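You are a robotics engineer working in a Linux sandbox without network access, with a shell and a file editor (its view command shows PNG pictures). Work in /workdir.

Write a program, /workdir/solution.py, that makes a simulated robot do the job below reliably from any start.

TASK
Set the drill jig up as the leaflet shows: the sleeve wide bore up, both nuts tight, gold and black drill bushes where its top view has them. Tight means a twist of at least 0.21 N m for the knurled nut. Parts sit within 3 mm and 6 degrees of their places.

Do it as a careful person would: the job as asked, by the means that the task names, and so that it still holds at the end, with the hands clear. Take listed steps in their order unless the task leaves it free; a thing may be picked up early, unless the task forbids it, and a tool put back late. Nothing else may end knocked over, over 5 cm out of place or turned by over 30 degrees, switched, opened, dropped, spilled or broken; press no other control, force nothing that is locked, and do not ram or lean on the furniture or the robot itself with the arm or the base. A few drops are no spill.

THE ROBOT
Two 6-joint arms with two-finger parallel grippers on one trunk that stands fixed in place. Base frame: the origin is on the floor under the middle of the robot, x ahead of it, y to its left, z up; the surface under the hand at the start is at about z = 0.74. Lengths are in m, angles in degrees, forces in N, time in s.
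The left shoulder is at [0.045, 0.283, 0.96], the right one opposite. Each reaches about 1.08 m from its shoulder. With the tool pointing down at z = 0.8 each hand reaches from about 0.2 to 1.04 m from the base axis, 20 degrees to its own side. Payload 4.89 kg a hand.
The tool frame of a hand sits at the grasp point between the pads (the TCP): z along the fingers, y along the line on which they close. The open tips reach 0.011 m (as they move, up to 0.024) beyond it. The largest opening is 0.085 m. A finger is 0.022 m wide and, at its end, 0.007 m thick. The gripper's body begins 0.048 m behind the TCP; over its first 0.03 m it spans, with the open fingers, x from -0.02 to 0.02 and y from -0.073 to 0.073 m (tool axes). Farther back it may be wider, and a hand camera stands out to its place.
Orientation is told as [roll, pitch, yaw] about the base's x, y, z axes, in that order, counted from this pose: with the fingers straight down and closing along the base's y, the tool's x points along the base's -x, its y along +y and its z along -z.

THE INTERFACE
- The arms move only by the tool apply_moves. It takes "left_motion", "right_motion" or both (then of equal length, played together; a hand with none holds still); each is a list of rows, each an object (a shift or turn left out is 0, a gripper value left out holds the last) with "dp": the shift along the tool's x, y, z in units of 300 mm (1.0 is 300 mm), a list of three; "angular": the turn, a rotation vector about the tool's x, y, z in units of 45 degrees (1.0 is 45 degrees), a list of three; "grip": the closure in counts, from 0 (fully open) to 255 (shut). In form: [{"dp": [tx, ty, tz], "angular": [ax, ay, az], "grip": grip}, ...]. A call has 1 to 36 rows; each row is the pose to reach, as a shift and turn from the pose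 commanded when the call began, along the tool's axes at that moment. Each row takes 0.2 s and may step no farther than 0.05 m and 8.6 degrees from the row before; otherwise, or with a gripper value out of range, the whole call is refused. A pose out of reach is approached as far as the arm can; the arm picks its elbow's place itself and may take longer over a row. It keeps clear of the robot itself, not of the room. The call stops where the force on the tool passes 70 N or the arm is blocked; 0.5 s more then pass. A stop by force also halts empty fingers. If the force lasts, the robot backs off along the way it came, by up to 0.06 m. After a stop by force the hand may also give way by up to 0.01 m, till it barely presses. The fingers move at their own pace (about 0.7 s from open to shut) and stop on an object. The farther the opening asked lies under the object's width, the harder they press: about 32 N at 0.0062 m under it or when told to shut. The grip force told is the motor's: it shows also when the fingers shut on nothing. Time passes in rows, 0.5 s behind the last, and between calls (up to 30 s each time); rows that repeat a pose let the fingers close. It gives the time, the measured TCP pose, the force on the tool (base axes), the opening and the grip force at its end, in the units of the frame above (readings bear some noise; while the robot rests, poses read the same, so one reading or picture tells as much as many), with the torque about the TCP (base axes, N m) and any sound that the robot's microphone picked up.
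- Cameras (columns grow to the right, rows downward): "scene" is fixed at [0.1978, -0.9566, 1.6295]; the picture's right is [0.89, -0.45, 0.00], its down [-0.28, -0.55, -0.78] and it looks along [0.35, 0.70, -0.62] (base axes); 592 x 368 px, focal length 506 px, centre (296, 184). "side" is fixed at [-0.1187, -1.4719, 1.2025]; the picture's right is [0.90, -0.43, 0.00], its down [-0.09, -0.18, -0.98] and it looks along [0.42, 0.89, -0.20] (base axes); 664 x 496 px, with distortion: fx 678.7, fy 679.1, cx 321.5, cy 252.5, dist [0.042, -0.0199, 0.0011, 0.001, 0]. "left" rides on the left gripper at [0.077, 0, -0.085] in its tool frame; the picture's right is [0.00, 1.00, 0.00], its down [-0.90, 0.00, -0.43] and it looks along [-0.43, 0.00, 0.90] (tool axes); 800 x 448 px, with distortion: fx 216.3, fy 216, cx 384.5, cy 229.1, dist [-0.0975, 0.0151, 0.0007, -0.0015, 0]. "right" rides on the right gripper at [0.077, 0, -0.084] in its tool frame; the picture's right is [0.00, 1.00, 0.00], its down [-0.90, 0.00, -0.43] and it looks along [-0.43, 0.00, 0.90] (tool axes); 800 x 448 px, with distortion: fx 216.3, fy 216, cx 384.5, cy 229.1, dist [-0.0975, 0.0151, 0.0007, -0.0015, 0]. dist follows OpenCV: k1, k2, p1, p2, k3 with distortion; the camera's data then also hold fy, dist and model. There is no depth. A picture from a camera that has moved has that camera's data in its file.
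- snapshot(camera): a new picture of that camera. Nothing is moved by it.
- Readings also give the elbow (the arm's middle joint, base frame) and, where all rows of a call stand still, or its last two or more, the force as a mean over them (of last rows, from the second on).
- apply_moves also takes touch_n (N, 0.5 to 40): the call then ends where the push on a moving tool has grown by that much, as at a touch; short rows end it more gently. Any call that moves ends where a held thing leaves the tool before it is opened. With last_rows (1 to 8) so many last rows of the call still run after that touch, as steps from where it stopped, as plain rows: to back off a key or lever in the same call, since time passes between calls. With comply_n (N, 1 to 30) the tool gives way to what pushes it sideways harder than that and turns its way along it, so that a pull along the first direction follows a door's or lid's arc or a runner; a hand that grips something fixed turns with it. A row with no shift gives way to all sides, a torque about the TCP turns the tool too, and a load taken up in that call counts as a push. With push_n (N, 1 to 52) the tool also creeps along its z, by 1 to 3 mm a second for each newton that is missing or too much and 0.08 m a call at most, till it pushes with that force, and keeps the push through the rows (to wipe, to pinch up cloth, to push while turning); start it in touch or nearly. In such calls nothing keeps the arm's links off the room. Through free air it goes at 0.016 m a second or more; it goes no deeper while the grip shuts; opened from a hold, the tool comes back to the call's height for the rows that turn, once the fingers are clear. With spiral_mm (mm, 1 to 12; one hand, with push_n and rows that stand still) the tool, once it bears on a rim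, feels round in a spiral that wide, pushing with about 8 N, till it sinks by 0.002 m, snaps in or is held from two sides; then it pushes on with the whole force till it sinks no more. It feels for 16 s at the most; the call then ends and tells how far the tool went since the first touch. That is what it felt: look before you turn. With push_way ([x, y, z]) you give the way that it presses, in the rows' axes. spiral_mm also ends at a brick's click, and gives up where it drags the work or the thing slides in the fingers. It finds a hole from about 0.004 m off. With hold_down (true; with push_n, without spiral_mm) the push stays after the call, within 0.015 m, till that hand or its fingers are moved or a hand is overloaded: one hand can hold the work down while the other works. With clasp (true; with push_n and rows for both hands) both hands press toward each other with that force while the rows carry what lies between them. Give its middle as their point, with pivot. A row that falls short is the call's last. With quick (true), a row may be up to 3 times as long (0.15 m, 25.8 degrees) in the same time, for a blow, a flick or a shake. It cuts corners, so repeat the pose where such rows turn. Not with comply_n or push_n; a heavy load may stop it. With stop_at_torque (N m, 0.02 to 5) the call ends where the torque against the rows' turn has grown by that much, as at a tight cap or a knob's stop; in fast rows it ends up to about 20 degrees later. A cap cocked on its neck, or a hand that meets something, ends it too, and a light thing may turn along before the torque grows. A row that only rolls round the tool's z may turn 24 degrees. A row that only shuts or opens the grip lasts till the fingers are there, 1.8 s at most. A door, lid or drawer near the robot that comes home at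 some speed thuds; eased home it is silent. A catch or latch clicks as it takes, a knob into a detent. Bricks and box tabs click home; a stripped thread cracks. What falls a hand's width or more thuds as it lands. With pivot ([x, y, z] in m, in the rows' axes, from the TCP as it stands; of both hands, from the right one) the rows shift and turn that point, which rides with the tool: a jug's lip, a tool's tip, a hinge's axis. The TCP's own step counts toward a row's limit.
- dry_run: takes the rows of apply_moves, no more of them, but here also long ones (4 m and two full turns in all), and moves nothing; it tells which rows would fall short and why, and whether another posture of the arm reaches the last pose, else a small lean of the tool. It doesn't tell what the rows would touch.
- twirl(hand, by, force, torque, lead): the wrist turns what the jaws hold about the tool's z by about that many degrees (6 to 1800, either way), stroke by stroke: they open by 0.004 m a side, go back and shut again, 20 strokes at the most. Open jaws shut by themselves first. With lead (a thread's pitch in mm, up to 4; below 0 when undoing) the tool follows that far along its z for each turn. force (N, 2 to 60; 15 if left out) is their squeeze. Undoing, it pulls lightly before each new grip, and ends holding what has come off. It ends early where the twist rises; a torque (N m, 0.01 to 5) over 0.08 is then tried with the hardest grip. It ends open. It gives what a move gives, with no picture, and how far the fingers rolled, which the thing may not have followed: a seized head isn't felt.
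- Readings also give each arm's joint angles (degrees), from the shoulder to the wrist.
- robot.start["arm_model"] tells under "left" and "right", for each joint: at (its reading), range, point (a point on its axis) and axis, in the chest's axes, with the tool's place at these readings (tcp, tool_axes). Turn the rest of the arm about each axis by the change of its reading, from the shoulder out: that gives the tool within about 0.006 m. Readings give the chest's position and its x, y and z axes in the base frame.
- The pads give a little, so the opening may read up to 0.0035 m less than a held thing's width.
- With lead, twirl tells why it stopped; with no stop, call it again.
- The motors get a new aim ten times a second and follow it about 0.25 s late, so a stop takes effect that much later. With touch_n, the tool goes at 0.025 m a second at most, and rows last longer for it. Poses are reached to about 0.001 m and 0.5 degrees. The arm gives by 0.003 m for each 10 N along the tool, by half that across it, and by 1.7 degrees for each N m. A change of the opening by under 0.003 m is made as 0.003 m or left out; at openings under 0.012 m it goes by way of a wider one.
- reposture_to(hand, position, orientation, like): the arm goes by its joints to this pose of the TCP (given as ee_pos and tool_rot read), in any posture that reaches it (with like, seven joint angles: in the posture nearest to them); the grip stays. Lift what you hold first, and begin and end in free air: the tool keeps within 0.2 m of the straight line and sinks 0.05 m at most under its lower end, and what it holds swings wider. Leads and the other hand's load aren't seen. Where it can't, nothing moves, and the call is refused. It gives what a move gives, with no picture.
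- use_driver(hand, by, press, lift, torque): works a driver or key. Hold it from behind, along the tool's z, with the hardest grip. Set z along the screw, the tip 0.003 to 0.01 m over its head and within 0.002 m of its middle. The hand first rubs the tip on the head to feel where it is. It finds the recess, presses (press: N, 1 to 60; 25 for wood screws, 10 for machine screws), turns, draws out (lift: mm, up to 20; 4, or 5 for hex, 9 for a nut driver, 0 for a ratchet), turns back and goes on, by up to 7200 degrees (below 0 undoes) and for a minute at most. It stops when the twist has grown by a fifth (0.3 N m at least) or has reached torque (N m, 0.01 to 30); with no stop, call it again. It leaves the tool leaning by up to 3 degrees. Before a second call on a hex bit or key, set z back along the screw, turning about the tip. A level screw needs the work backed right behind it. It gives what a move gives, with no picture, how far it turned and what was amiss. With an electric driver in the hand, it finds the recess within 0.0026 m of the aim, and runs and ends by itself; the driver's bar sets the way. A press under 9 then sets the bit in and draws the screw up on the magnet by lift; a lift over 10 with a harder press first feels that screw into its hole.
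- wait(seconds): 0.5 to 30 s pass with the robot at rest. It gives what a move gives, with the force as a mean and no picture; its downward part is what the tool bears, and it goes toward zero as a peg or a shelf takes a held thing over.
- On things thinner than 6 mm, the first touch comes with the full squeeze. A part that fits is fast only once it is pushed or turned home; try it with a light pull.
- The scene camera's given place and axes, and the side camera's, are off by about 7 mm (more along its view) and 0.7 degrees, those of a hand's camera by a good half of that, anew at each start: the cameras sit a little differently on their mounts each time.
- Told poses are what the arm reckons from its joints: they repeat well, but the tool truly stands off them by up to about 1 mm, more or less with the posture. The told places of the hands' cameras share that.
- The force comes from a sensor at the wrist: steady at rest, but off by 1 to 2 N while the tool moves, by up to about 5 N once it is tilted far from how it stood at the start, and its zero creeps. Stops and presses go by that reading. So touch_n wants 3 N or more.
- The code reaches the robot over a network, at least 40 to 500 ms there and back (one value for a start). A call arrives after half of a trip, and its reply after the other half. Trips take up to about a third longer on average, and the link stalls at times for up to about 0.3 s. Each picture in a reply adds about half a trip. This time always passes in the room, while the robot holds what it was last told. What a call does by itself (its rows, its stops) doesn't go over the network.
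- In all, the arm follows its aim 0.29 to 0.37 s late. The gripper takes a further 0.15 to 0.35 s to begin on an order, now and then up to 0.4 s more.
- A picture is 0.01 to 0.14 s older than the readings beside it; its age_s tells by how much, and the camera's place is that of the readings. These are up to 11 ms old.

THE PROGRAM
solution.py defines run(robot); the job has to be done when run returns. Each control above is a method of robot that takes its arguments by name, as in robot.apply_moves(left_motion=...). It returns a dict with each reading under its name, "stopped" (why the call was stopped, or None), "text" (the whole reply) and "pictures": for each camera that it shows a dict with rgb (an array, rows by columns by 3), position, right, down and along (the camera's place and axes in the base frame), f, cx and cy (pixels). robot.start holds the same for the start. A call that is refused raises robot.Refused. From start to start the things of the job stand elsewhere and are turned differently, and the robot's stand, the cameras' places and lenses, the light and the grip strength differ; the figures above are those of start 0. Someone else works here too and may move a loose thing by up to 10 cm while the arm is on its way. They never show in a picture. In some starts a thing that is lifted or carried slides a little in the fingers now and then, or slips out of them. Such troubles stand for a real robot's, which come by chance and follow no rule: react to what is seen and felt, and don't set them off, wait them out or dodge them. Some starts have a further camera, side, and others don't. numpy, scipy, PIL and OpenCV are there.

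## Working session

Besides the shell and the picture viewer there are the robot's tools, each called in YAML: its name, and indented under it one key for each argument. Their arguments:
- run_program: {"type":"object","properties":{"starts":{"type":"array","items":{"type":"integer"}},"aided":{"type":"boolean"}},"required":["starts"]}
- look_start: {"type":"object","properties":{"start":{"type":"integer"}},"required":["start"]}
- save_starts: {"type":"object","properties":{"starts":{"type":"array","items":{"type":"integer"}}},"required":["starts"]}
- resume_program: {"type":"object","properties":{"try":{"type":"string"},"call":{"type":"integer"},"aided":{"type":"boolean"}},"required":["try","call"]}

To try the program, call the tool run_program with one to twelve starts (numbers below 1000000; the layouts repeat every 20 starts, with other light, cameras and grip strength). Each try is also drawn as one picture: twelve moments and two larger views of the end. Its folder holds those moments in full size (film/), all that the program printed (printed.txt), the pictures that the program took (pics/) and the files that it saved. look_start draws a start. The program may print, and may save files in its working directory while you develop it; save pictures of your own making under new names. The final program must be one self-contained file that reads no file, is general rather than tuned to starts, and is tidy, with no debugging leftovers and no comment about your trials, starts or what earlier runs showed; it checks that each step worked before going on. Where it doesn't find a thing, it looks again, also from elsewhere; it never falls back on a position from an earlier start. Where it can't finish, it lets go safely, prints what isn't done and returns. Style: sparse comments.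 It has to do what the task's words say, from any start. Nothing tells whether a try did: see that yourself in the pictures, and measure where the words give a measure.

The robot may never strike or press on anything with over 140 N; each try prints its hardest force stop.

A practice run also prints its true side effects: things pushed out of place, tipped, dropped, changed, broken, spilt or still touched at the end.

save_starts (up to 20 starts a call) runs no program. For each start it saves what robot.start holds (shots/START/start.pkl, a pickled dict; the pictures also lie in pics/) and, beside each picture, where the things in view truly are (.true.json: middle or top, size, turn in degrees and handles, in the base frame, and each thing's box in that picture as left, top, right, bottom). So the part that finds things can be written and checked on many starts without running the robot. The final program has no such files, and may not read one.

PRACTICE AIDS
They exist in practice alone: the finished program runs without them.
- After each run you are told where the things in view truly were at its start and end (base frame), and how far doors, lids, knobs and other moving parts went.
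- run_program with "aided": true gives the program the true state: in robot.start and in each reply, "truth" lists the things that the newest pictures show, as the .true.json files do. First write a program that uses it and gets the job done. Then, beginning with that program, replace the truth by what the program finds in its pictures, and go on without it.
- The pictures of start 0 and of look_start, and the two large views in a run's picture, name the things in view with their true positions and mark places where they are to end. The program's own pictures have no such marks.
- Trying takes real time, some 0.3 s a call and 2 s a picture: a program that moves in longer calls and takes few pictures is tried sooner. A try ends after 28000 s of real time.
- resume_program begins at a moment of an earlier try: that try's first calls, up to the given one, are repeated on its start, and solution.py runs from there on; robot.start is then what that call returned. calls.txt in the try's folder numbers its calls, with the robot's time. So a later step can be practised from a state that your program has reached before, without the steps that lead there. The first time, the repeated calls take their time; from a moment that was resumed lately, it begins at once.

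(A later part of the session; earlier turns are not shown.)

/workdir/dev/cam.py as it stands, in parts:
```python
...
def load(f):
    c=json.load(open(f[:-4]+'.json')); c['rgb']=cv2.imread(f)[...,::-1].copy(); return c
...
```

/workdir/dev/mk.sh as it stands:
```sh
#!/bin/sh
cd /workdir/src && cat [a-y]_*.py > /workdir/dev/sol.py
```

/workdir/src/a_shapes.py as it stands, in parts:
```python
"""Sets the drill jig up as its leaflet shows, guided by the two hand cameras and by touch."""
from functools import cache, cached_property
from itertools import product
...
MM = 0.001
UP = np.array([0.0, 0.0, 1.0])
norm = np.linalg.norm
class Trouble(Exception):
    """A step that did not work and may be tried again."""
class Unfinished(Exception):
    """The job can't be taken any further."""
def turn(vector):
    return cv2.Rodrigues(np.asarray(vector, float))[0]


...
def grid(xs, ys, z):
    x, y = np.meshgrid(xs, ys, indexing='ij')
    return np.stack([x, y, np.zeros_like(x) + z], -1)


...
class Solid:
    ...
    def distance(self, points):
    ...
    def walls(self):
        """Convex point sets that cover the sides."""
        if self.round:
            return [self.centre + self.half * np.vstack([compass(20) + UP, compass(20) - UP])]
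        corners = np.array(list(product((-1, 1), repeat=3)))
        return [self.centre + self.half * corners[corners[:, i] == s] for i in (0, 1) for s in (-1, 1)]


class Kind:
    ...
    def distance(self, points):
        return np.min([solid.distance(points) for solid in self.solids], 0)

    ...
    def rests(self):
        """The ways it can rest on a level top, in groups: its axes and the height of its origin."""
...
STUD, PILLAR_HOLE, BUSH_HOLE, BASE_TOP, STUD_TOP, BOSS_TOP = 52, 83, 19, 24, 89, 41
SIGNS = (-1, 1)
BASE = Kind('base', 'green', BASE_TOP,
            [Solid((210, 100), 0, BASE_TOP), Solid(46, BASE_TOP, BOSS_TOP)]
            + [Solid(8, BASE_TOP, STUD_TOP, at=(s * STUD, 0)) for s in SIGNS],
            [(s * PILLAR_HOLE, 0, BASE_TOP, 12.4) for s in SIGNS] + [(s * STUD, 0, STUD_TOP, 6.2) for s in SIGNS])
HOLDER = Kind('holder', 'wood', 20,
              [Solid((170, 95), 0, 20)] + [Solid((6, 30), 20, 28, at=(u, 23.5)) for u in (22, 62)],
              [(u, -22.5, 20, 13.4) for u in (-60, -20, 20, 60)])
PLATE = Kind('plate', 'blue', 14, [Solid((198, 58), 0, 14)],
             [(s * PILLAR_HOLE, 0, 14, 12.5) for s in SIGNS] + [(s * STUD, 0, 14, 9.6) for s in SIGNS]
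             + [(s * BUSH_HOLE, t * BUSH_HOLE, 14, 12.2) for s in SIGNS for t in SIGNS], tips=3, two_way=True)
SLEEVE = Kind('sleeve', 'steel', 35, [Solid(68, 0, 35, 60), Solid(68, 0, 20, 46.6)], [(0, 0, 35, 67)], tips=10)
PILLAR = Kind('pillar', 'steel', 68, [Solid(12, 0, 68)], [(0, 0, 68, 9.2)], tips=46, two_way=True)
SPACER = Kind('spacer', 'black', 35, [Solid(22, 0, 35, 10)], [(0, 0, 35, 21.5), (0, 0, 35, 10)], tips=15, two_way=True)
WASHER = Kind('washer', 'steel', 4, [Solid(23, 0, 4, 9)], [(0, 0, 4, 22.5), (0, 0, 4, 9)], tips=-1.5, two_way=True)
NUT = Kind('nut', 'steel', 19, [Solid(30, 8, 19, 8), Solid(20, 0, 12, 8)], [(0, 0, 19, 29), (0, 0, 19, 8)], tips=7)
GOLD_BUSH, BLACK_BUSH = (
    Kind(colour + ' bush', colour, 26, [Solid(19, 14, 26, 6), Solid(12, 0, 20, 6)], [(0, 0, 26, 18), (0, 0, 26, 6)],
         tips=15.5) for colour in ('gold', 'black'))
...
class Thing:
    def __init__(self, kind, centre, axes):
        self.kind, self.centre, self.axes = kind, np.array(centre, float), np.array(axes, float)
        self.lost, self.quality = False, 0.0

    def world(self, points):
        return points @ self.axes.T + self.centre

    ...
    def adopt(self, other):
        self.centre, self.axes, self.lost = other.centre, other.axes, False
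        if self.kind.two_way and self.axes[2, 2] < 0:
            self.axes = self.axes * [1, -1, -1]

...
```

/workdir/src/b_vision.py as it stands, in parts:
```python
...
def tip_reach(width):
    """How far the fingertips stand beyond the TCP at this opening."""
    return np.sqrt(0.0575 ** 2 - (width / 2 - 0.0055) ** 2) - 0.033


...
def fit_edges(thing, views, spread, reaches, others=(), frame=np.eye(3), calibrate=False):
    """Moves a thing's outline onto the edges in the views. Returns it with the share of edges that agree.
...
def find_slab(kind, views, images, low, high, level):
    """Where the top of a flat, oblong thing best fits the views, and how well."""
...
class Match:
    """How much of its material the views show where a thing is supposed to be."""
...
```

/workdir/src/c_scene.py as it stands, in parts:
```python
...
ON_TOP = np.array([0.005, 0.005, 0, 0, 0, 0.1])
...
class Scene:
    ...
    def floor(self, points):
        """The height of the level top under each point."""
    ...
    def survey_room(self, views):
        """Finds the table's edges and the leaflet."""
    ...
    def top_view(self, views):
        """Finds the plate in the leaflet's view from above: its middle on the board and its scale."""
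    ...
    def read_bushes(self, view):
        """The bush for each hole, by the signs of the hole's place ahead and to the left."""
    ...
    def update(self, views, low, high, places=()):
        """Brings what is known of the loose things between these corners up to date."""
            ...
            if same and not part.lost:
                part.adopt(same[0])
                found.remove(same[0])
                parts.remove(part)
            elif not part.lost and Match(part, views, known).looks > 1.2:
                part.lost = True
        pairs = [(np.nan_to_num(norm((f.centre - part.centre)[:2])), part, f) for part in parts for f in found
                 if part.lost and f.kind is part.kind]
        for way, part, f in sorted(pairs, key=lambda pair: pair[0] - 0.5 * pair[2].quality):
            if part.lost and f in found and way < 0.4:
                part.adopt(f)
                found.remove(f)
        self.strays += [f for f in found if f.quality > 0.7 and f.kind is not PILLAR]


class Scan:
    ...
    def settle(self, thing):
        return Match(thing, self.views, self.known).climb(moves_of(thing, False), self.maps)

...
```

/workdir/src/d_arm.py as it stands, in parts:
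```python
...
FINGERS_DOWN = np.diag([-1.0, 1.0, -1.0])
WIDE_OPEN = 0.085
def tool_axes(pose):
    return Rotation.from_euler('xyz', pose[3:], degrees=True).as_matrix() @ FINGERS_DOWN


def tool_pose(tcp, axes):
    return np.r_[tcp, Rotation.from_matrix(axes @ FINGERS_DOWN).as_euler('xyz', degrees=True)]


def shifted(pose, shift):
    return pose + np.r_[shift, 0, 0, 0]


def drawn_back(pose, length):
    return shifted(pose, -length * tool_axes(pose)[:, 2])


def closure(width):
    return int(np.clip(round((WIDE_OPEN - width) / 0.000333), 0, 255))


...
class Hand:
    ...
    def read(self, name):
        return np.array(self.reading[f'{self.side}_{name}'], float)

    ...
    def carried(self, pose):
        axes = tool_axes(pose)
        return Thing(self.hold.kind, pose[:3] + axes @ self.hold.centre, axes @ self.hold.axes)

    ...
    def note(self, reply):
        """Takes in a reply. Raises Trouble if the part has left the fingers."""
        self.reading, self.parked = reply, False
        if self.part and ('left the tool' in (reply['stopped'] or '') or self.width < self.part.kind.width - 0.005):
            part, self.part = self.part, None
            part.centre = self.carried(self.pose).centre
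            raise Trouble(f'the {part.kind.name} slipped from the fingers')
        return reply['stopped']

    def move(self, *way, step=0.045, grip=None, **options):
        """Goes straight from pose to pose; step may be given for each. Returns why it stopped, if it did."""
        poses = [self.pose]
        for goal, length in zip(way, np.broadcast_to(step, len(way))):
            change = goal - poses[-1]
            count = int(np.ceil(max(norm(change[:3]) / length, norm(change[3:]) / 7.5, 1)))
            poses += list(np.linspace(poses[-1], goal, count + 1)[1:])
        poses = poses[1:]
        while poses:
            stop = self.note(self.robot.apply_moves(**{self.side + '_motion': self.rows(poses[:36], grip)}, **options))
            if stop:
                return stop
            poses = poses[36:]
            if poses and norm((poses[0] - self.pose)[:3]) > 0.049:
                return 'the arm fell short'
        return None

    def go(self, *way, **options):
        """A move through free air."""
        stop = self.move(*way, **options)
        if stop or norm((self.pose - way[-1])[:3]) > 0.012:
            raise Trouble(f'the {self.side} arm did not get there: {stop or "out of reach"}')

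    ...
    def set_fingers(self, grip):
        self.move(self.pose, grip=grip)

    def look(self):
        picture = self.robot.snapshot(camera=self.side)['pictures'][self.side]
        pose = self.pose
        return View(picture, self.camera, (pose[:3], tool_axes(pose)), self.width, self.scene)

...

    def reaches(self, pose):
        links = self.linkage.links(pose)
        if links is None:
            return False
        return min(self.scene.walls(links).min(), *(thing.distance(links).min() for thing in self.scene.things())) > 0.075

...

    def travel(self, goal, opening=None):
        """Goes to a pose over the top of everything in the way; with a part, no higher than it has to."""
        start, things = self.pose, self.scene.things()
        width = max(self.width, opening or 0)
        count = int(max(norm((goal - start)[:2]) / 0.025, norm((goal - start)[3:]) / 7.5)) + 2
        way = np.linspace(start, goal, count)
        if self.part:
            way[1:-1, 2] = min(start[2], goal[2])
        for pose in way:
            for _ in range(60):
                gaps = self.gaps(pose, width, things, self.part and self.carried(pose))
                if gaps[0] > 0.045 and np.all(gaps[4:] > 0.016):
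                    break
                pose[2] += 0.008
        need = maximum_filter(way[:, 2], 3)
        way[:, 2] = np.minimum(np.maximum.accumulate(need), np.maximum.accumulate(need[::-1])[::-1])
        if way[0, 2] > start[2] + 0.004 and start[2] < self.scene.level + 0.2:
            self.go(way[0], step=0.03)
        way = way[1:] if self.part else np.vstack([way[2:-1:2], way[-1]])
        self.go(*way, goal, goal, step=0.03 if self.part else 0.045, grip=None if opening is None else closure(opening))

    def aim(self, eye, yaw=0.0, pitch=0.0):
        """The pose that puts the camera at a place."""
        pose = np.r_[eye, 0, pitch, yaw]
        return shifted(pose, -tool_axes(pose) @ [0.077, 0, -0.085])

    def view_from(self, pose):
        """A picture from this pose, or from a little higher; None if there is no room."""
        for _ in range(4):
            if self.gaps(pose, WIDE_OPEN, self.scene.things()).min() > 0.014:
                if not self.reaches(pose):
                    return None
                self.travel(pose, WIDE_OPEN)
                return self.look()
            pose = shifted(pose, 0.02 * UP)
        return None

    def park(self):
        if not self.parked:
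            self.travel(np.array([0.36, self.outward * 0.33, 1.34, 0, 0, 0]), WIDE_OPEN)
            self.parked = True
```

```bash
cd /workdir; cat dev/summ.py; grep -E "sleeve|nut" dev/summ.txt | awk '{print $(NF-2)}' | sort | uniq -c; python3 -c "
import json
t=json.load(open('shots/15/pics/000_scene.true.json')) if __import__('os').path.exists('shots/15/pics/000_scene.true.json') else None
print(json.dumps(t)[:2500])"; ls shots/15 shots/15/pics; cat dev/cam.py
```

```text
import json,glob,pickle,numpy as np
for s in range(20):
    d=pickle.load(open(f'shots/{s}/start.pkl','rb'))
    th={}
    for f in glob.glob(f'shots/{s}/pics/*.true.json'):
        for t in json.load(open(f))['things']:
            th[(t['name'],tuple(t['centre']))]=t
    print('==',s,d['left_ee_pos'],d['right_ee_pos'],d['left_tool_rot'],d['right_tool_rot'],d['chest position'],list(d['pictures']))
    for k in sorted(th):
        t=th[k]; print('   ',t['name'],t['centre'],t['size'],t['yaw'],t['tilt'],t['foot_top_z'])
     60 0
{"time_s": 0.0, "things": [{"name": "undrilled steel sleeve", "centre": [0.331, 0.274, 0.757], "size": [0.068, 0.068, 0.035], "yaw": 127.0, "tilt": 0, "foot_top_z": [0.74, 0.775], "box": [212, 135, 236, 157]}, {"name": "jig plate", "centre": [0.54, 0.204, 0.747], "size": [0.198, 0.058, 0.014], "yaw": 58.0, "tilt": 0, "foot_top_z": [0.74, 0.754], "box": [279, 134, 318, 174]}, {"name": "guide pillar", "centre": [0.614, -0.279, 0.779], "size": [0.012, 0.012, 0.068], "yaw": -86.0, "tilt": 0, "foot_top_z": [0.745, 0.813], "box": [397, 238, 407, 263]}, {"name": "spacer", "centre": [0.417, 0.122, 0.757], "size": [0.022, 0.022, 0.035], "yaw": -134.0, "tilt": 0, "foot_top_z": [0.74, 0.775], "box": [259, 162, 268, 177]}, {"name": "thick washer", "centre": [0.621, -0.361, 0.77], "size":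 [0.023, 0.023, 0.004], "yaw": -86.0, "tilt": 0, "foot_top_z": [0.768, 0.772], "box": [418, 281, 431, 291]}, {"name": "guide pillar", "centre": [0.617, -0.319, 0.779], "size": [0.012, 0.012, 0.068], "yaw": -86.0, "tilt": 0, "foot_top_z": [0.745, 0.813], "box": [407, 252, 418, 277]}, {"name": "spacer", "centre": [0.347, -0.002, 0.757], "size": [0.022, 0.022, 0.035], "yaw": 105.0, "tilt": 0, "foot_top_z": [0.74, 0.775], "box": [240, 192, 250, 209]}, {"name": "thick washer", "centre": [0.624, -0.401, 0.77], "size": [0.023, 0.023, 0.004], "yaw": -86.0, "tilt": 0, "foot_top_z": [0.768, 0.772], "box": [430, 297, 444, 308]}, {"name": "drill bush", "centre": [0.509, -0.257, 0.75], "size": [0.019, 0.019, 0.026], "yaw": 61.0, "tilt": 90, "foot_top_z": [0.74, 0.759], "box": [339, 260, 353, 270]}, {"name": "drill bush", "centre": [0.488, -0.242, 0.753], "size": [0.019, 0.019, 0.026], "yaw": -70.0, "tilt": 0, "foot_top_z": [0.74, 0.765], "box": [329, 253, 339, 267]}, {"name": "drill bush", "centre": [0.677, -0.273, 0.753], "size": [0.019, 0.019, 0.026], "yaw": 71.0, "tilt": 0, "foot_top_z": [0.74, 0.765], "box": [421, 248, 432, 261]}, {"name": "drill bush", "centre": [0.409, -0.066, 0.753], "size": [0.019, 0.019, 0.026], "yaw": 78.0, "tilt": 0, "foot_top_z": [0.74, 0.765], "box": [272, 207, 280, 220]}, {"name": "knurled nut", "centre": [0.408, 0.023, 0.75], "size": [0.03, 0.03, 0.019], "yaw": 34.0, "tilt": 0, "foot_top_z": [0.74, 0.759], "box": [261, 187, 274, 199]}, {"name": "knurled nut", "centre": [0.382, -0.375, 0.75], "size": [0.03, 0.03, 0.019], "yaw": -148.0, "tilt": 0, "foot_top_z": [0.74, 0.759], "box": [291, 316, 309, 335]}, {"name": "jig parts holder", "centre": [0.596, -0.341, 0.754], "
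shots/15:
pics
start.pkl

shots/15/pics:
000_left.json
000_left.png
000_left.true.json
000_right.json
000_right.png
000_right.true.json
000_scene.json
000_scene.png
000_scene.true.json
000_side.json
000_side.png
000_side.true.json
import numpy as np, cv2, json, pickle, glob
def proj(c,P):
    P=np.asarray(P,float); d=P-np.asarray(c['position'])
    x=d@np.asarray(c['right']); y=d@np.asarray(c['down']); z=d@np.asarray(c['along'])
    x=x/z; y=y/z
    k1,k2,p1,p2,k3=c.get('dist',[0]*5)
    r2=x*x+y*y; k=1+k1*r2+k2*r2*r2+k3*r2**3
    xd=x*k+2*p1*x*y+p2*(r2+2*x*x); yd=y*k+p1*(r2+2*y*y)+2*p2*x*y
    return np.stack([c['f']*xd+c['cx'],c.get('fy',c['f'])*yd+c['cy']],-1)
def load(f):
    c=json.load(open(f[:-4]+'.json')); c['rgb']=cv2.imread(f)[...,::-1].copy(); return c
def truth(s):
    th={}
    for f in glob.glob(f'/workdir/shots/{s}/pics/*.true.json'):
        for t in json.load(open(f))['things']: th[(t['name'],tuple(t['centre']))]=t
    T={}
    for k in sorted(th): T.setdefault(k[0],[]).append(th[k])
    return T
def ortho(c,cx,cy,z,hx,hy,res):
    xs=cx-np.arange(-hx,hx+1e-9,res); ys=cy-np.arange(-hy,hy+1e-9,res)
    X,Y=np.meshgrid(xs,ys,indexing='ij')
    uv=proj(c,np.stack([X,Y,np.full_like(X,z)],-1)).astype(np.float32)
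    return cv2.remap(c['rgb'],uv[...,0],uv[...,1],cv2.INTER_CUBIC)
```

```bash
cd /workdir; cut -c1-200 runs/005_start0/printed.txt | sed -n '90,150p'
```

```text
washer open 336.1 [0.6368, -0.0941, 0.8226] [-0.4, -0.9, 89.9] F [0.5, 1.2, 0.6] T [-0.17, 0.08, 0.0] w 0.0317 0.1 []
   err [ 0.1  0.1 -0.1]
nut down 345.7 [0.7306, -0.1843, 0.7697] [0.0, 0.1, 45.1] F [0.4, 0.2, 1.1] T [-0.06, 0.04, 0.01] w 0.0435 0.0 []
nut grip 347.2 [0.7305, -0.1843, 0.7696] [0.0, 0.1, 45.1] F [0.5, 0.1, 1.4] T [-0.03, 0.09, 0.01] w 0.0296 32.1 []
nut lifted 350.4 [0.7304, -0.1844, 0.9199] [0.0, 0.1, 45.1] F [0.4, 0.7, -0.9] T [-0.12, 0.04, 0.0] w 0.0296 31.5 []
   err [-0.3  0.5 -0.3]
   err [ 0.4 -0.1  0.2]
stopped stopped in row 13 (right hand): the force on the tool changed by as much as was asked; the commanded pose now lies on the row's line, as far along as the tool got
nut touch, rim 0.8587 360.1 [0.6375, 0.0118, 0.8545] [0.0, 0.1, 59.9] F [0.9, 1.3, 0.6] T [-0.02, 0.08, 0.02] w 0.0296 32.5 ["stopped in row 13 (right hand): the force on the tool changed by as much a
twirl 426.6 [0.6374, 0.0122, 0.8501] [0.1, 0.1, -119.8] F [0.3, 0.4, 1.0] T [-0.07, 0.04, 0.0] w 0.0445 0.1 ['fingers rolled: 1080.0', 'strokes: 7']
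twirl 490.3 [0.6375, 0.0125, 0.8465] [0.8, 0.2, -129.4] F [0.5, 0.6, 0.4] T [-0.08, 0.08, 0.0] w 0.0445 0.0 ['fingers rolled: 910.0', 'strokes: 6']
twirl 525.7 [0.6371, 0.0119, 0.8451] [0.0, -0.7, -12.5] F [0.5, 0.1, 0.8] T [-0.01, 0.08, 0.01] w 0.0445 0.0 ['fingers rolled: 129.0', 'strokes: 4', 'stopped: the twist at the wrist rose to the torque
   err [0.3 0.3 0.2]
   err [ 0.3  0.3 -0.1]
nut down 537.0 [0.7712, 0.0042, 0.7696] [0.1, 0.2, 0.1] F [0.2, 0.6, 0.5] T [-0.08, 0.04, 0.01] w 0.0445 0.1 []
nut grip 539.0 [0.7717, 0.0049, 0.7699] [0.0, 0.2, 0.1] F [0.3, 0.4, 0.6] T [-0.11, 0.0, 0.01] w 0.0301 31.2 []
nut lifted 542.3 [0.7714, 0.0043, 0.9197] [0.1, 0.2, 0.1] F [0.1, -0.1, -0.7] T [0.02, 0.0, -0.01] w 0.0301 31.6 []
   err [ 0.2  0.3 -0.3]
   err [-0.4 -0.4  0. ]
stopped stopped in row 13 (right hand): the force on the tool changed by as much as was asked; the commanded pose now lies on the row's line, as far along as the tool got
nut touch, rim 0.8587 552.4 [0.6368, -0.0919, 0.8542] [0.0, 0.1, 59.8] F [-0.1, 1.2, 1.8] T [-0.09, 0.09, 0.01] w 0.0301 31.6 ["stopped in row 13 (right hand): the force on the tool changed by as much
twirl 619.3 [0.6362, -0.0928, 0.8512] [0.8, 0.1, -120.1] F [0.5, 0.1, 0.7] T [-0.01, 0.08, 0.0] w 0.0448 0.1 ['fingers rolled: 1080.0', 'strokes: 7']
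twirl 684.6 [0.6367, -0.0924, 0.8478] [0.0, -0.1, -130.4] F [-0.2, 0.1, 0.9] T [-0.02, -0.04, 0.01] w 0.0448 0.0 ['fingers rolled: 910.0', 'strokes: 6']
twirl 710.8 [0.6368, -0.0923, 0.8474] [0.0, 0.1, -66.8] F [0.3, 0.3, 0.7] T [-0.04, 0.05, 0.01] w 0.0448 0.0 ['fingers rolled: 129.0', 'strokes: 3', 'stopped: the twist at the wrist rose to the torque
   err [-0.2  0.  -0.5]
bush down 720.6 [0.7587, -0.0967, 0.7804] [-0.1, 0.2, -0.2] F [0.2, 0.1, 0.5] T [-0.01, 0.03, 0.01] w 0.0328 0.0 []
bush grip 722.2 [0.7587, -0.0967, 0.7805] [-0.1, 0.2, -0.2] F [0.3, 0.1, 0.8] T [-0.01, 0.03, 0.01] w 0.0189 31.8 []
bush lifted 725.2 [0.7592, -0.0972, 0.9203] [-0.1, 0.2, -0.2] F [0.3, 0.2, 0.2] T [-0.02, 0.04, 0.0] w 0.0189 32.0 []
   err [-0.3 -0.3 -0.5]
   err [0.4 0.6 0.6]
bush touch (want 0.8394 rim 0.8534) 737.6 [0.6561, -0.0589, 0.8376] [0.0, 0.0, 89.9] F [0.4, 0.5, 1.3] T [-0.07, 0.06, 0.01] w 0.0189 32.1 []
bush open 739.5 [0.6561, -0.0589, 0.8376] [0.0, 0.0, 89.9] F [0.5, 0.2, 1.4] T [-0.03, 0.07, 0.01] w 0.0243 0.0 []
   err [-0.4  0.  -0.1]
   err [-0.5  0.  -0.2]
bush down 752.5 [0.7654, -0.3382, 0.78] [0.0, -0.1, 0.2] F [0.5, 0.6, 0.3] T [-0.07, 0.07, 0.01] w 0.0336 0.0 []
bush grip 754.0 [0.7654, -0.3382, 0.78] [0.0, -0.1, 0.2] F [0.3, 0.3, 0.4] T [-0.03, 0.06, 0.01] w 0.0189 31.6 []
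bush lifted 757.2 [0.7652, -0.3377, 0.9203] [0.0, -0.1, 0.2] F [0.6, 0.2, 0.4] T [-0.03, 0.09, -0.01] w 0.0189 31.8 []
   err [ 0.2  0.3 -0.3]
   err [ 0.1  0.3 -0.4]
bush touch (want 0.8394 rim 0.8534) 769.6 [0.6187, -0.0209, 0.8374] [-0.1, 0.0, 90.0] F [0.2, 0.2, 0.6] T [-0.02, 0.03, 0.01] w 0.0189 32.1 []
bush open 771.0 [0.6187, -0.0209, 0.8375] [-0.1, 0.0, 90.0] F [0.4, 0.2, 1.4] T [-0.03, 0.05, 0.0] w 0.0243 0.0 []
   err [ 0.5  0.2 -0.7]
   err [-0.8 -0.1  0.2]
bush down 784.1 [0.4507, -0.3229, 0.7804] [0.0, 0.0, 0.1] F [0.0, 0.3, 1.5] T [-0.03, 0.0, 0.0] w 0.0323 0.0 []
bush grip 785.6 [0.4507, -0.3229, 0.7805] [0.0, 0.0, 0.1] F [-0.2, 0.2, 2.0] T [-0.03, -0.02, 0.01] w 0.0189 31.6 []
stopped stopped in row 5 (right hand): the held thing left the tool; the commanded pose is now the measured one
bush lifted 787.5 [0.4509, -0.3229, 0.8511] [-0.1, -0.1, 0.1] F [0.3, 0.0, -0.1] T [0.0, 0.06, 0.0] w 0.0 25.5 ['stopped in row 5 (right hand): the held thing left the tool; the commanded pose is now 
   err [-0.4  0.2 -0.7]
   err [0.6 0.1 0.2]
bush touch (want 0.8394 rim 0.8534) 799.9 [0.6554, -0.021, 0.8377] [0.0, 0.1, 89.9] F [-0.6, -0.2, 0.7] T [0.04, -0.09, 0.01] w 0.0 26.1 []
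bush open 801.4 [0.6565, -0.0215, 0.8377] [0.0, 0.1, 89.9] F [-0.2, -0.2, 0.4] T [0.03, -0.04, 0.01] w 0.0248 0.1 []
   err [ 0.1 -0.1 -0.5]
bush down 811.9 [0.5519, -0.1662, 0.7805] [0.1, -0.1, 0.1] F [-0.3, -0.4, 0.7] T [0.05, -0.04, 0.0] w 0.0328 0.0 []
bush grip 813.6 [0.5519, -0.1662, 0.7806] [0.1, -0.1, 0.1] F [-0.2, -0.3, 1.1] T [0.05, -0.02, 0.0] w 0.0189 31.9 []
stopped stopped in row 7 (right hand): the held thing left the tool; the commanded pose is now the measured one
bush lifted 816.0 [0.5516, -0.1665, 0.9111] [0.2, -0.2, 0.1] F [0.1, -0.5, 0.9] T [0.06, 0.01, -0.02] w 0.0 26.0 ['stopped in row 7 (right hand): the held thing left the tool; the commanded pose is no
   err [0.1 0.1 0.8]
bush touch (want 0.8394 rim 0.8534) 825.9 [0.618, -0.0593, 0.8373] [0.1, -0.1, 90.0] F [0.2, 0.5, 0.8] T [-0.08, 0.02, 0.01] w 0.0 25.8 []
bush open 827.6 [0.6179, -0.0593, 0.8373] [0.1, -0.1, 90.0] F [0.1, 0.7, 1.0] T [-0.1, 0.01, 0.0] w 0.0248 0.0 []
```

```bash
cd /workdir; cat > src/e_plan.py <<'EOF'

# ---------------------------------------------------------------- ways to hold a part

UPRIGHT, LYING, INVERTED = np.eye(3), turn([0, np.pi / 2, 0]), turn([0, np.pi, 0])
Plan = namedtuple('Plan', 'hand hold opening pick target seated')


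class Seat:
    """A part's place on the jig. Its foot goes down from the height entry to the height foot (mm)."""

    def __init__(self, kind, x, y, foot, entry):
        self.kind, self.depth, self.part = kind, (entry - foot) * MM, None
        self.place = np.array([x, y, foot]) * MM + (kind.half - BASE.half) * UP

    def on(self, jig):
        return Thing(self.kind, jig.world(self.place), jig.axes)


def holding(hold, thing):
    """The tool's pose when a part, held like this, is where the thing is."""
    axes = thing.axes @ hold.axes.T
    return tool_pose(thing.centre - axes @ hold.centre, axes)


def holds(kind, pitches):
    """Places of a part in the tool's axes, with the fingers at these angles to its axis, and their costs."""
    middle, half = kind.body.centre, kind.body.half[2]
    line = middle + np.arange(MM / 2 - half, half, MM)[:, None] * UP
    for pitch in pitches:
        axes = (turn([0, np.radians(pitch), 0]) @ FINGERS_DOWN).T
        if pitch:
            shifts = product((-0.7, -0.35, 0, 0.35, 0.7), (-3, 0, 3, 7))
            options = [(middle + along * max(half, 0.008) * UP + depth * MM * axes[2], 1.0) for along, depth in shifts]
        else:
            options = [((kind.tips + rise * MM) * UP, rise / 3) for rise in (0, 2.3, 5)]
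        for tips, cost in options:
            x, _, z = ((line - tips) @ axes.T).T
            contact = np.sum((np.abs(x) < 0.010) & (z < (-1.5 * MM if pitch else 0))) * MM
            if contact >= min(0.006, half):
                yield cost + bool(pitch) * 0.008 / contact, Thing(kind, tip_reach(kind.width) * UP - axes @ tips, axes)


def look_alikes(thing):
    """The turns of a thing that leave it the same; a round one that lies keeps its y axis level."""
    for axes in (thing.axes, thing.axes * [1, -1, -1])[:1 + thing.kind.two_way]:
        if not thing.kind.body.round:
            spins = (0, np.pi)
        elif abs(axes[2, 2]) > 0.97:
            spins = np.radians(np.arange(0, 360, 15))
        else:
            spins = np.arctan2(axes[2, 1], axes[2, 0]) + np.array([0, np.pi])
        yield from (Thing(thing.kind, thing.centre, axes @ turn(spin * UP)) for spin in spins)


class Planner:
    def __init__(self, scene):
        self.scene, self.failed = scene, []

    def ranked(self, hand, hold, things, openings, rise=0.0):
        """The poses in which the hand has room at one of these things, best first: cost, pose, opening, thing."""
        others, found = self.scene.things(), []
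        for thing in (alike for thing in things for alike in look_alikes(thing)):
            if (thing.axes @ hold.axes.T)[2, 2] > -0.55:
                continue
            pose = shifted(holding(hold, thing), rise * UP)
            around = [other for other in others if norm(other.centre - thing.centre) > 1e-6]
            shut = hand.gaps(pose, hold.kind.width, around)
            if abs(pose[5]) > 165 or shut.min() < 0.5 * MM:
                continue
            tried = sum(norm((pose - old)[:3]) < 0.01 and norm((pose - old)[3:]) < 20 for old in self.failed)
            for extra, opening in enumerate(openings):
                gaps = np.r_[shut, hand.gaps(pose, opening, around)]
                if gaps.min() > 0.5 * MM:
                    cost = np.exp(-gaps / 0.004).sum() / 2 + 0.6 * extra + 0.2 * (pose[5] / 110) ** 4 + 0.7 * tried
                    found.append((cost, pose, opening, thing))
        return sorted(found, key=lambda option: option[0])

    def spots(self, hand, kind, rest, near):
        """The part resting like this on a free stretch of the table."""
        scene = self.scene
        points = grid(np.arange(scene.low[0] + 0.09, scene.base.centre[0] + 0.1, 0.02),
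                      scene.base.centre[1] + hand.outward * np.arange(-0.1, 0.45, 0.02), scene.level).reshape(-1, 3)
        others = scene.things()
        room = np.min([other.distance(points + 0.01 * UP) for other in others], 0)
        worth = np.minimum(room, kind.reach + 0.08) - 0.1 * norm((points - near)[:, :2], axis=1)
        height = kind.width / 2 if rest is LYING else kind.half
        yaws = np.arange(0, 360, 30) if rest is LYING or kind is PLATE else (0,)
        for _ in range(2):
            point = points[worth.argmax()]
            worth[norm(points - point, axis=1) < 0.1] = -np.inf
            for yaw in np.radians(yaws):
                thing = Thing(kind, point + height * UP, turn(yaw * UP) @ rest)
                if all(other.distance(thing.skin).min() > 0.015 for other in others if other.near(thing, 0.02)):
                    yield thing

    def best(self, hand, part, pitches, targets, seated):
        kind, options = part.kind, []
        openings = [min(kind.width + extra, WIDE_OPEN) for extra in (0.013, 0.006)]
        for cost, hold in holds(kind, pitches):
            picks = self.ranked(hand, hold, [part], openings)
            places = self.ranked(hand, hold, targets, [kind.width + 0.007], 2.5 * MM) if picks else []
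            for pick, place in product(picks[:10], places[:10]):
                total = cost + pick[0] + place[0] + abs(pick[1][5] - place[1][5]) / 900
                options.append((total, Plan(hand, hold, pick[2], pick[1], place[3], seated), place[1]))
        verdicts = {}
        for _, plan, place in sorted(options, key=lambda option: option[0]):
            for pose in (plan.pick, place):
                if id(pose) not in verdicts:
                    verdicts[id(pose)] = hand.can_reach(pose)
                if not verdicts[id(pose)]:
                    break
            else:
                return plan
        return None

    def plan(self, hands, part, seat):
        """Straight to the seat if that can be done, else to the table, turned as far toward upright as possible."""
        kind = part.kind
        direct = {PILLAR: (0, 20, 40, 50), PLATE: (0, 15, 30)}.get(kind, (0,))
        stages = [(None, (0,)), (None, direct[1:])]
        if kind is not PILLAR:
            stages.append((UPRIGHT, (0, 20, 40, 50)))
        if len(kind.rests()) > 2 - kind.two_way and kind is not PLATE:
            stages += [(LYING, (40, 50, 90, 130, 140)), (INVERTED, (180,))]
        for (rest, pitches), hand in product(stages, hands):
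            targets = [seat.on(hand.jig)] if rest is None else list(self.spots(hand, kind, rest, part.centre))
            plan = self.best(hand, part, {sign * pitch for pitch in pitches for sign in SIGNS}, targets, rest is None)
            if plan:
                return plan
        raise Trouble(f'there is no room to grip the {kind.name}')

    def put_aside(self, hand):
        """A place on the table for the part in the hand."""
        for rest, rise in product((UPRIGHT, LYING, INVERTED), (2.5 * MM, 8 * MM)):
            spots = self.spots(hand, hand.hold.kind, rest, hand.pose[:3])
            for _, pose, _, target in self.ranked(hand, hand.hold, spots, [hand.hold.kind.width + 0.007], rise):
                if hand.can_reach(pose):
                    return target
        raise Unfinished(f'there is no room to put the {hand.hold.kind.name} down')
EOF
cat > src/f_job.py <<'EOF'

# ---------------------------------------------------------------- the job

PLATE_FOOT, PLATE_TOP, NUT_FOOT, THREAD_START = 59, 73, 77, 85
THREAD_PITCH, TWIST = 1.25, 0.32


class Job:
    def __init__(self, robot):
        self.robot, self.scene = robot, Scene()
        self.hands = [Hand(robot, side, self.scene) for side in ('right', 'left')]
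        self.planner = Planner(self.scene)
        self.seats = [Seat(SLEEVE, 0, 0, BASE_TOP, BOSS_TOP)]
        self.seats += [Seat(PILLAR, s * PILLAR_HOLE, 0, 8, BASE_TOP) for s in SIGNS]
        self.seats += [Seat(SPACER, s * STUD, 0, BASE_TOP, STUD_TOP) for s in SIGNS]
        self.seats += [Seat(PLATE, 0, 0, PLATE_FOOT, STUD_TOP)]
        self.seats += [Seat(WASHER, s * STUD, 0, PLATE_TOP, STUD_TOP) for s in SIGNS]
        self.seats += [Seat(NUT, s * STUD, 0, THREAD_START, STUD_TOP) for s in SIGNS]
        self.to_do = ['sleeve', 'pillars', 'spacers', 'plate', 'washers', 'nuts', 'bushes', 'last check']

    def use(self, hand):
        for other in self.hands:
            if other is not hand:
                other.park()
        return hand

    def hands_for(self, point):
        """Both hands, the better placed one first."""
        return sorted(self.hands, key=lambda hand: -hand.outward * point[1] - 0.05 * (not hand.parked))

    def attempt(self, step, tries):
        """Repeats a step until it has gone through and returned something."""
        for number in range(tries):
            try:
                if result := step(number):
                    return result
            except (Trouble, self.robot.Refused) as trouble:
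                print(f'Trying again: {trouble}.')
                self.recover()
        raise Unfinished('a step failed again and again')

    def recover(self):
        for hand in self.hands:
            for _ in range(3):
                try:
                    hand.refresh()
                    if hand.part:
                        self.set_down(hand, self.planner.put_aside(hand))
                    hand.back_off()
                    break
                except (Trouble, self.robot.Refused) as trouble:
                    print(f'Also: {trouble}.')

    # ------------------------------------------------------------ looking

    def views(self, hand, eyes):
        """Pictures from these places of the camera, each with the hand's yaw."""
        self.use(hand)
        views = [hand.view_from(hand.aim([x, y, self.scene.level + height], yaw)) for x, y, height, yaw in eyes]
        return [view for view in views if view]

    def find_jig(self, number):
        scene, views = self.scene, []
        for hand in self.hands[::-1]:
            views += self.views(hand, [(0.45 + 0.06 * number * (-1) ** number, hand.outward * y, 0.53, 0)
                                       for y in (0.24, 0.08)])
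        base, score = find_slab(BASE, views, [view.maps['green'] for view in views], (0.25, -0.4), (0.95, 0.4), scene.level)
        if score < 0.6:
            raise Trouble("the jig's base is not in sight")
        scene.base = Thing(BASE, base.centre, base.axes * ([1, 1, 1] if base.axes[1, 0] > 0 else [-1, -1, 1]))
        scene.survey_room(views)
        return True

    def gauge(self, hand, number=0):
        """Measures the jig's base, and with it the hand's camera, by sight and by a touch on the boss."""
        scene = self.scene
        x, y, _ = scene.base.centre
        height = 0.205 + 0.015 * number
        views = self.views(hand, [(x, y + 0.03, height, -90), (x - 0.07, y, height, 0), (x, y - 0.03, height, 90)])
        spread, reaches = [0.01, 0.01, 0, 0, 0, 0.05], (9, 7, 5, 3, 2, 1.5)
        if len(views) < 2:
            raise Trouble("the jig's base can't be seen from near by")
        base, share = fit_edges(hand.jig or scene.base, views, spread, reaches, scene.fitted, calibrate=True)
        if share < 0.5:
            raise Trouble("the jig's base is not clear")
        if not hand.jig:
            boss = base.world((BOSS_TOP * MM - BASE.half) * UP)
            base.centre[2] += hand.feel(boss, base.axes, 0.02) - boss[2]
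            base, _ = fit_edges(base, views, spread, reaches[2:], calibrate=True)
        hand.jig = base
        jigs = [other.jig for other in self.hands if other.jig]
        scene.base = Thing(BASE, np.mean([jig.centre for jig in jigs], 0), base.axes)
        scene.level = scene.base.centre[2] - BASE.half
        return True

    def sweep(self, hand, number):
        """Pictures of this hand's half of the table."""
        x, y, _ = self.scene.base.centre
        dx, dy, yaw = ((0, 0, 0), (0.05, 0.06, 25), (-0.04, -0.05, -25))[number % 3]
        places = ((0.09, 0.09), (-0.15, 0.09), (-0.15, 0.32), (0.09, 0.32))
        return self.views(hand, [(x + u + dx, y + hand.outward * (v + dy), 0.28, yaw) for u, v in places])

    def open_seats(self):
        """Where a part might have fallen into place."""
        kinds = [seat.kind for seat in self.seats if not seat.part][:1]
        if kinds and kinds[0].name.endswith('bush'):
            kinds = [GOLD_BUSH, BLACK_BUSH]
        return [Thing(kind, seat.on(self.scene.base).centre, np.eye(3))
                for seat in self.seats if seat.kind in kinds and not seat.part for kind in kinds]

    def survey(self, number, views=None):
        hands = sorted(self.hands, key=lambda hand: hand.parked)
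        views = views or [view for hand in hands for view in self.sweep(hand, number)]
        self.scene.update(views, self.scene.low, self.scene.high, self.open_seats())

    def read_leaflet(self, views, number):
        leaflet = self.scene.leaflet
        target = leaflet.world(self.scene.top_view(views)[0])
        hand = self.use(self.hands_for(target)[number % 2])
        yaw = np.degrees(np.arctan2(-leaflet.axes[0, 1], leaflet.axes[1, 1]))
        away = turn(np.radians(yaw) * UP) @ [-0.75, 0, 0.66]
        view = hand.view_from(hand.aim(target + (0.2 + 0.02 * number) * away, yaw, -25))
        if not view:
            raise Trouble("the leaflet can't be seen from near by")
        return self.scene.read_bushes(view)

    def prepare(self):
        scene, views = self.scene, []
        self.attempt(self.find_jig, 4)
        for hand in self.hands:
            self.attempt(lambda number: self.gauge(hand, number), 3)
            views += self.attempt(lambda number: self.sweep(hand, number), 3)
        with suppress(Trouble):
            scene.survey_room(views)
        for (ahead, left), kind in sorted(self.attempt(lambda number: self.read_leaflet(views, number), 6).items()):
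            self.seats.append(Seat(kind, left * BUSH_HOLE, -ahead * BUSH_HOLE, PLATE_FOOT, PLATE_TOP))
        scene.holder, *scene.loose = (unseen(kind) for kind in (HOLDER, *(seat.kind for seat in self.seats)))
        self.survey(0, views)

    def inspect(self, point, number):
        """A close look at the things round a point."""
        hand = self.hands_for(point)[0]
        way = turn(np.radians((0, 25, -25, 50, -50)[number % 5]) * UP)
        yaw = np.degrees(np.arctan2(way[1, 0], way[0, 0]))
        height = max(0.2, self.scene.floor(point) - self.scene.level + 0.17)
        eyes = [(*(point + way @ [-0.035, side * hand.outward, 0])[:2], height, yaw) for side in (0.07, -0.07)]
        views = self.views(hand, sorted(eyes, key=lambda eye: norm(eye[:2] - hand.pose[:2])))
        if len(views) < 2:
            views += self.views(hand, [(point[0] - back, point[1] - side * hand.outward, height + 0.04, 0)
                                       for back, side in ((0.12, 0.04), (0.03, 0.14))])
        if len(views) < 2:
            raise Trouble('there is no room for a close look')
        self.scene.update(views, point[:2] - 0.12, point[:2] + 0.12, self.open_seats())

    def locate(self, seat, number):
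        """The loose part for this seat, seen just now from near by."""
        goal = seat.on(self.scene.base).centre
        for search in range(5):
            parts = [part for part in self.scene.loose if part.kind is seat.kind]
            part = min(parts, key=lambda p: (p.lost and not p.dropped, not p.dropped, norm(p.centre - goal)))
            if part.lost and not part.dropped:
                self.survey(number + search + 1)
                continue
            point, part.dropped = part.centre, False
            self.inspect(point, number + search)
            if not part.lost and norm((part.centre - point)[:2]) < 0.04:
                return part
        raise Trouble(f'a {seat.kind.name} is not to be found')

    def sighted(self, thing, view, spread=ON_TOP):
        """The thing where this picture shows it, if that is about where it is expected."""
        others = [other for other in self.scene.things() if other.near(thing, 0.05) and norm(other.centre - thing.centre) > 1e-6]
        quality = Match(thing, [view], others).quality()
        if thing.tilt > 10 and thing.kind is not PLATE:
            return thing if quality > 0.2 else None
        fit, share = fit_edges(thing, [view], spread, (4, 2, 1.5), others)
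        near = norm(fit.centre - thing.centre) < 0.004
        return fit if near and share > 0.5 and quality > 0 else thing if quality > 0.55 else None

    # ------------------------------------------------------------ handling

    def pick(self, plan, part):
        hand = self.use(plan.hand)
        hover = drawn_back(plan.pick, 0.045)
        hand.travel(hover, plan.opening)
        hand.settle(hover, MM)
        seen = self.sighted(part, hand.look())
        if not seen:
            raise Trouble(f'the {part.kind.name} is no longer where it was')
        self.planner.failed.append(plan.pick)
        axes = seen.axes @ part.axes.T if part.kind is PLATE else np.eye(3)
        pose = tool_pose(seen.centre + axes @ (plan.pick[:3] - part.centre), axes @ tool_axes(plan.pick))
        hand.settle(drawn_back(pose, 0.035))
        if hand.move(drawn_back(pose, 0.004), pose, step=(0.004, 0.001), touch_n=6):
            if norm((hand.pose - pose)[:3]) > 0.003:
                raise Trouble(f'a finger met something beside the {part.kind.name}')
            hand.move(drawn_back(hand.pose, MM))
        hand.set_fingers(255)
        if not -0.004 < hand.width - part.kind.width < 0.003:
            hand.set_fingers(closure(max(plan.opening, hand.width + 0.005)))
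            raise Trouble(f'the fingers did not close on the {part.kind.name}')
        centre = (seen.centre - hand.pose[:3]) @ tool_axes(hand.pose)
        hand.part, hand.hold, part.lost = part, Thing(part.kind, centre * [1, 0, 1], plan.hold.axes), True
        if hand.move(shifted(hand.pose, 0.02 * UP), step=0.005, touch_n=25):
            self.release(hand)
            raise Trouble(f'the {part.kind.name} is caught')
        self.planner.failed.pop()

    def release(self, hand):
        part, hand.part = hand.part, None
        part.adopt(hand.carried(hand.pose))
        hand.set_fingers(closure(part.kind.width + 0.007))
        hand.go(drawn_back(hand.pose, 0.012), drawn_back(hand.pose, 0.045), step=(0.004, 0.02))

    def set_down(self, hand, target):
        pose = holding(hand.hold, target)
        hand.travel(shifted(pose, 0.02 * UP))
        hand.move(shifted(pose, 0.006 * UP), shifted(pose, -0.003 * UP), step=(0.002, 0.001), touch_n=4)
        hand.move(shifted(hand.pose, 0.5 * MM * UP))
        self.release(hand)

    def check_hold(self, hand):
        hand.look()

    def insert(self, hand, target, depth):
        """Brings the part in the hand down into its seat."""
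        name = target.kind.name
        hand.travel(shifted(holding(hand.hold, target), (depth + 0.018) * UP))
        self.check_hold(hand)
        pose = holding(hand.hold, target)
        hand.settle(shifted(pose, (depth + 0.008) * UP))
        heights = sorted({depth + 0.003, max(depth - 0.004, 0.003), 0.003, -0.002}, reverse=True)
        steps = [0.001 if height < 0 or depth - 0.005 < height < depth else 0.003 for height in heights]
        hand.move(*(shifted(pose, height * UP) for height in heights), step=steps, touch_n=4 if depth < 0.01 else 8)
        for width in (3, 5):
            if hand.pose[2] - pose[2] < 0.0025:
                return
            before = hand.pose[2]
            hand.move(hand.pose, hand.pose, hand.pose, push_n=12, spiral_mm=width,
                      push_way=(-UP @ tool_axes(hand.pose)).tolist())
            if hand.pose[2] - pose[2] < min(0.008, depth - 0.006) and before - hand.pose[2] < 0.002:
                return
        if hand.pose[2] - pose[2] > max(0.0025, min(0.008, depth - 0.006)):
            raise Trouble(f'the {name} did not go in')

    def tighten(self, hand, seat):
        """Runs a nut down until it takes the twist."""
        nut = seat.part
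        if not hand.part:
            self.use(hand)
            pose = holding(next(holds(NUT, [0]))[1], Thing(NUT, nut.centre, turn(UP)))
            pose[:2] = seat.on(hand.jig).centre[:2]
            hand.travel(drawn_back(pose, 0.03), NUT.width + 0.012)
            hand.settle(drawn_back(pose, 0.025))
            if hand.move(pose, step=0.003, touch_n=6):
                raise Trouble('a finger met something beside the nut')
        hand.part = None
        for _ in range(5):
            reply = self.robot.twirl(hand=hand.side, by=1080, force=15, torque=TWIST, lead=THREAD_PITCH)
            hand.note(reply)
            if 'rose to the torque' in reply['text']:
                break
        else:
            raise Trouble('the nut does not get tight')
        hand.go(shifted(hand.pose, 0.04 * UP), step=0.01)
        nut.centre = seat.on(self.scene.base).centre - (THREAD_START - NUT_FOOT) * MM * UP
        top = seat.on(hand.jig).centre + (NUT.half - (THREAD_START - NUT_FOOT) * MM) * UP
        proud = hand.feel(top, hand.jig.axes, 0.012) - top[2]
        if proud > 0.0025:
            nut.centre[2] += proud
            raise Trouble(f'the nut stands {proud / MM:.0f} mm proud')
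        return True

    def fill(self, seat, number):
        """One step toward having a part in this seat. True once it is there."""
        scene = self.scene
        part = self.locate(seat, number)
        target = seat.on(scene.base)
        hand = self.hands_for(target.centre)[0]
        if norm(part.centre - target.centre) > 0.004 or part.tilt > 5:
            plan = self.planner.plan(self.hands_for(part.centre), part, seat)
            hand = plan.hand
            self.pick(plan, part)
            if not plan.seated:
                self.set_down(hand, plan.target)
                return False
            self.insert(hand, plan.target, seat.depth)
            if seat.kind is not NUT:
                self.release(hand)
                if not self.sighted(Thing(seat.kind, plan.target.centre, part.axes), hand.look()):
                    part.lost = part.dropped = True
                    raise Trouble(f'the {seat.kind.name} is not in its seat')
        part.adopt(target)
        scene.loose.remove(part)
        scene.fitted.append(part)
        seat.part = part
        return hand

    def run(self):
        self.prepare()
        for seat in self.seats:
            hand = self.attempt(lambda number: self.fill(seat, number), 14)
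            if seat.kind is NUT:
                self.attempt(lambda number: self.tighten(hand, seat), 3)
                for other in self.seats:
                    if other.kind is NUT and other.part and other is not seat:
                        self.attempt(lambda number: self.tighten(hand, other), 3)


def run(robot):
    job = Job(robot)
    try:
        job.run()
    except Unfinished as reason:
        left = [seat.kind.name for seat in job.seats if not seat.part]
        print(f'Not done, because {reason}. Still to fit: {", ".join(left)}.')
    with suppress(Unfinished):
        job.recover()
    for hand in job.hands:
        with suppress(Trouble, robot.Refused):
            hand.park()
EOF
python3 - <<'EOF'
import re
p='/workdir/src/a_shapes.py'; s=open(p).read()
s=s.replace("from functools import cache","from collections import namedtuple\nfrom contextlib import suppress\nfrom functools import cache")
s=s.replace("self.lost, self.quality = False, 0.0","self.lost, self.dropped, self.quality = False, False, 0.0")
s=s.replace("self.centre, self.axes, self.lost = other.centre, other.axes, False","self.centre, self.axes, self.lost, self.dropped = other.centre.copy(), other.axes, False, False")
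s+='''

def unseen(kind):
    thing = Thing(kind, [np.nan] * 3, np.eye(3))
    thing.lost = True
    return thing
'''
open(p,'w').write(s)
p='/workdir/src/c_scene.py'; s=open(p).read()
s=s.replace("key=lambda pair: pair[0] - 0.5 * pair[2].quality)","key=lambda pair: pair[0] - 0.5 * pair[2].quality + pair[2].tilt / 900)")
open(p,'w').write(s)
p='/workdir/src/d_arm.py'; s=open(p).read()
s=s.replace("            part.centre = self.carried(self.pose).centre\n","            part.centre, part.dropped = self.carried(self.pose).centre, True\n")
a=s.index("    def reaches(self, pose):"); b=s.index("    def travel(")
s=s[:a]+'''    def can_reach(self, pose):
        """Whether the arm gets there, and to just above, with its links clear of the room."""
        for trial in (pose, shifted(pose, 0.08 * UP)):
            links = self.linkage.links(trial)
            if links is None:
                return False
            gaps = [self.scene.walls(links)] + [thing.distance(links) for thing in self.scene.things()]
            if min(gap.min() for gap in gaps) < 0.075:
                return False
        return True

'''+s[b:]
s=s.replace("if not self.reaches(pose):","if not self.can_reach(pose):")
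s=s.replace('''    def park(self):''','''    def feel(self, point, axes, margin):
        """The height of a small top near this point, by a touch of the fingertips."""
        yaw = (np.degrees(np.arctan2(axes[1, 0], axes[0, 0])) - self.pose[5] + 90) % 180 - 90 + self.pose[5]
        pose = np.r_[point + tip_reach(0.007) * UP, 0, 0, yaw if abs(yaw) < 130 else yaw - 180 * np.sign(yaw)]
        self.travel(shifted(pose, (margin + 0.02) * UP), 0.007)
        self.settle(shifted(pose, margin * UP), MM)
        touched = self.move(shifted(pose, -0.012 * UP), step=0.001, touch_n=4)
        height = self.pose[2] - tip_reach(self.width)
        self.go(shifted(self.pose, 0.04 * UP), step=0.02)
        if not touched:
            raise Trouble('the fingertips felt nothing where they should')
        return height

    def refresh(self):
        self.note(self.robot.wait(seconds=1))

    def back_off(self):
        if self.pose[2] < self.scene.level + 0.16:
            self.move(drawn_back(self.pose, 0.05), step=0.01, touch_n=15)

    def park(self):''')
s=s.replace("        self.reading, self.parked = reply, False\n","        self.reading = reply\n")
s=s.replace("        poses = poses[1:]\n        while poses:","        poses, self.parked = poses[1:], False\n        while poses:")
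open(p,'w').write(s)
EOF
dev/mk.sh; python3 -c "
import pickle; d=pickle.load(open('shots/0/start.pkl','rb')); print(d['arm_model']['left']); print([k for k in d])"
```

```text
{'at': [6.36, -3.04, 0.0, 100.41, 97.35, 90.0, 6.32], 'range': [[-170.0, 170.0], [-95.0, 112.0], [0.0, 0.0], [2.0, 164.0], [-66.0, 273.0], [-170.0, 170.0], [-175.0, 175.0]], 'point': [[0.06, 0.42, 0.0], [0.0447, 0.2828, 0.0], [0.0447, 0.2828, 0.0], [0.0368, 0.4155, 0.4244], [0.4232, 0.3725, 0.3741], [0.4091, 0.2463, 0.3741], [0.5085, 0.2352, 0.2741]], 'axis': [[0.0, 0.0, -1.0], [0.1107, 0.9939, 0.0], [0.0, 0.0, 0.0], [0.1107, 0.9939, 0.0], [-0.1107, -0.9939, 0.0], [0.9939, -0.1107, -0.0002], [0.0002, 0.0, 1.0]], 'slides': [False, False, False, False, False, False, False], 'tcp': [0.5084, 0.2352, 0.1321], 'tool_axes': [[-1.0, 0.0006, 0.0002], [0.0006, 1.0, 0.0], [-0.0002, 0.0, -1.0]]}
['stopped', 'text', 't', 'left_ee_pos', 'left_tool_rot', 'left_force', 'left_torque', 'left_width', 'left_grasp_force', 'left_joint angles', 'left_elbow', 'right_ee_pos', 'right_tool_rot', 'right_force', 'right_torque', 'right_width', 'right_grasp_force', 'right_joint angles', 'right_elbow', 'chest position', 'chest axes', 'pictures', 'arm_model']
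```

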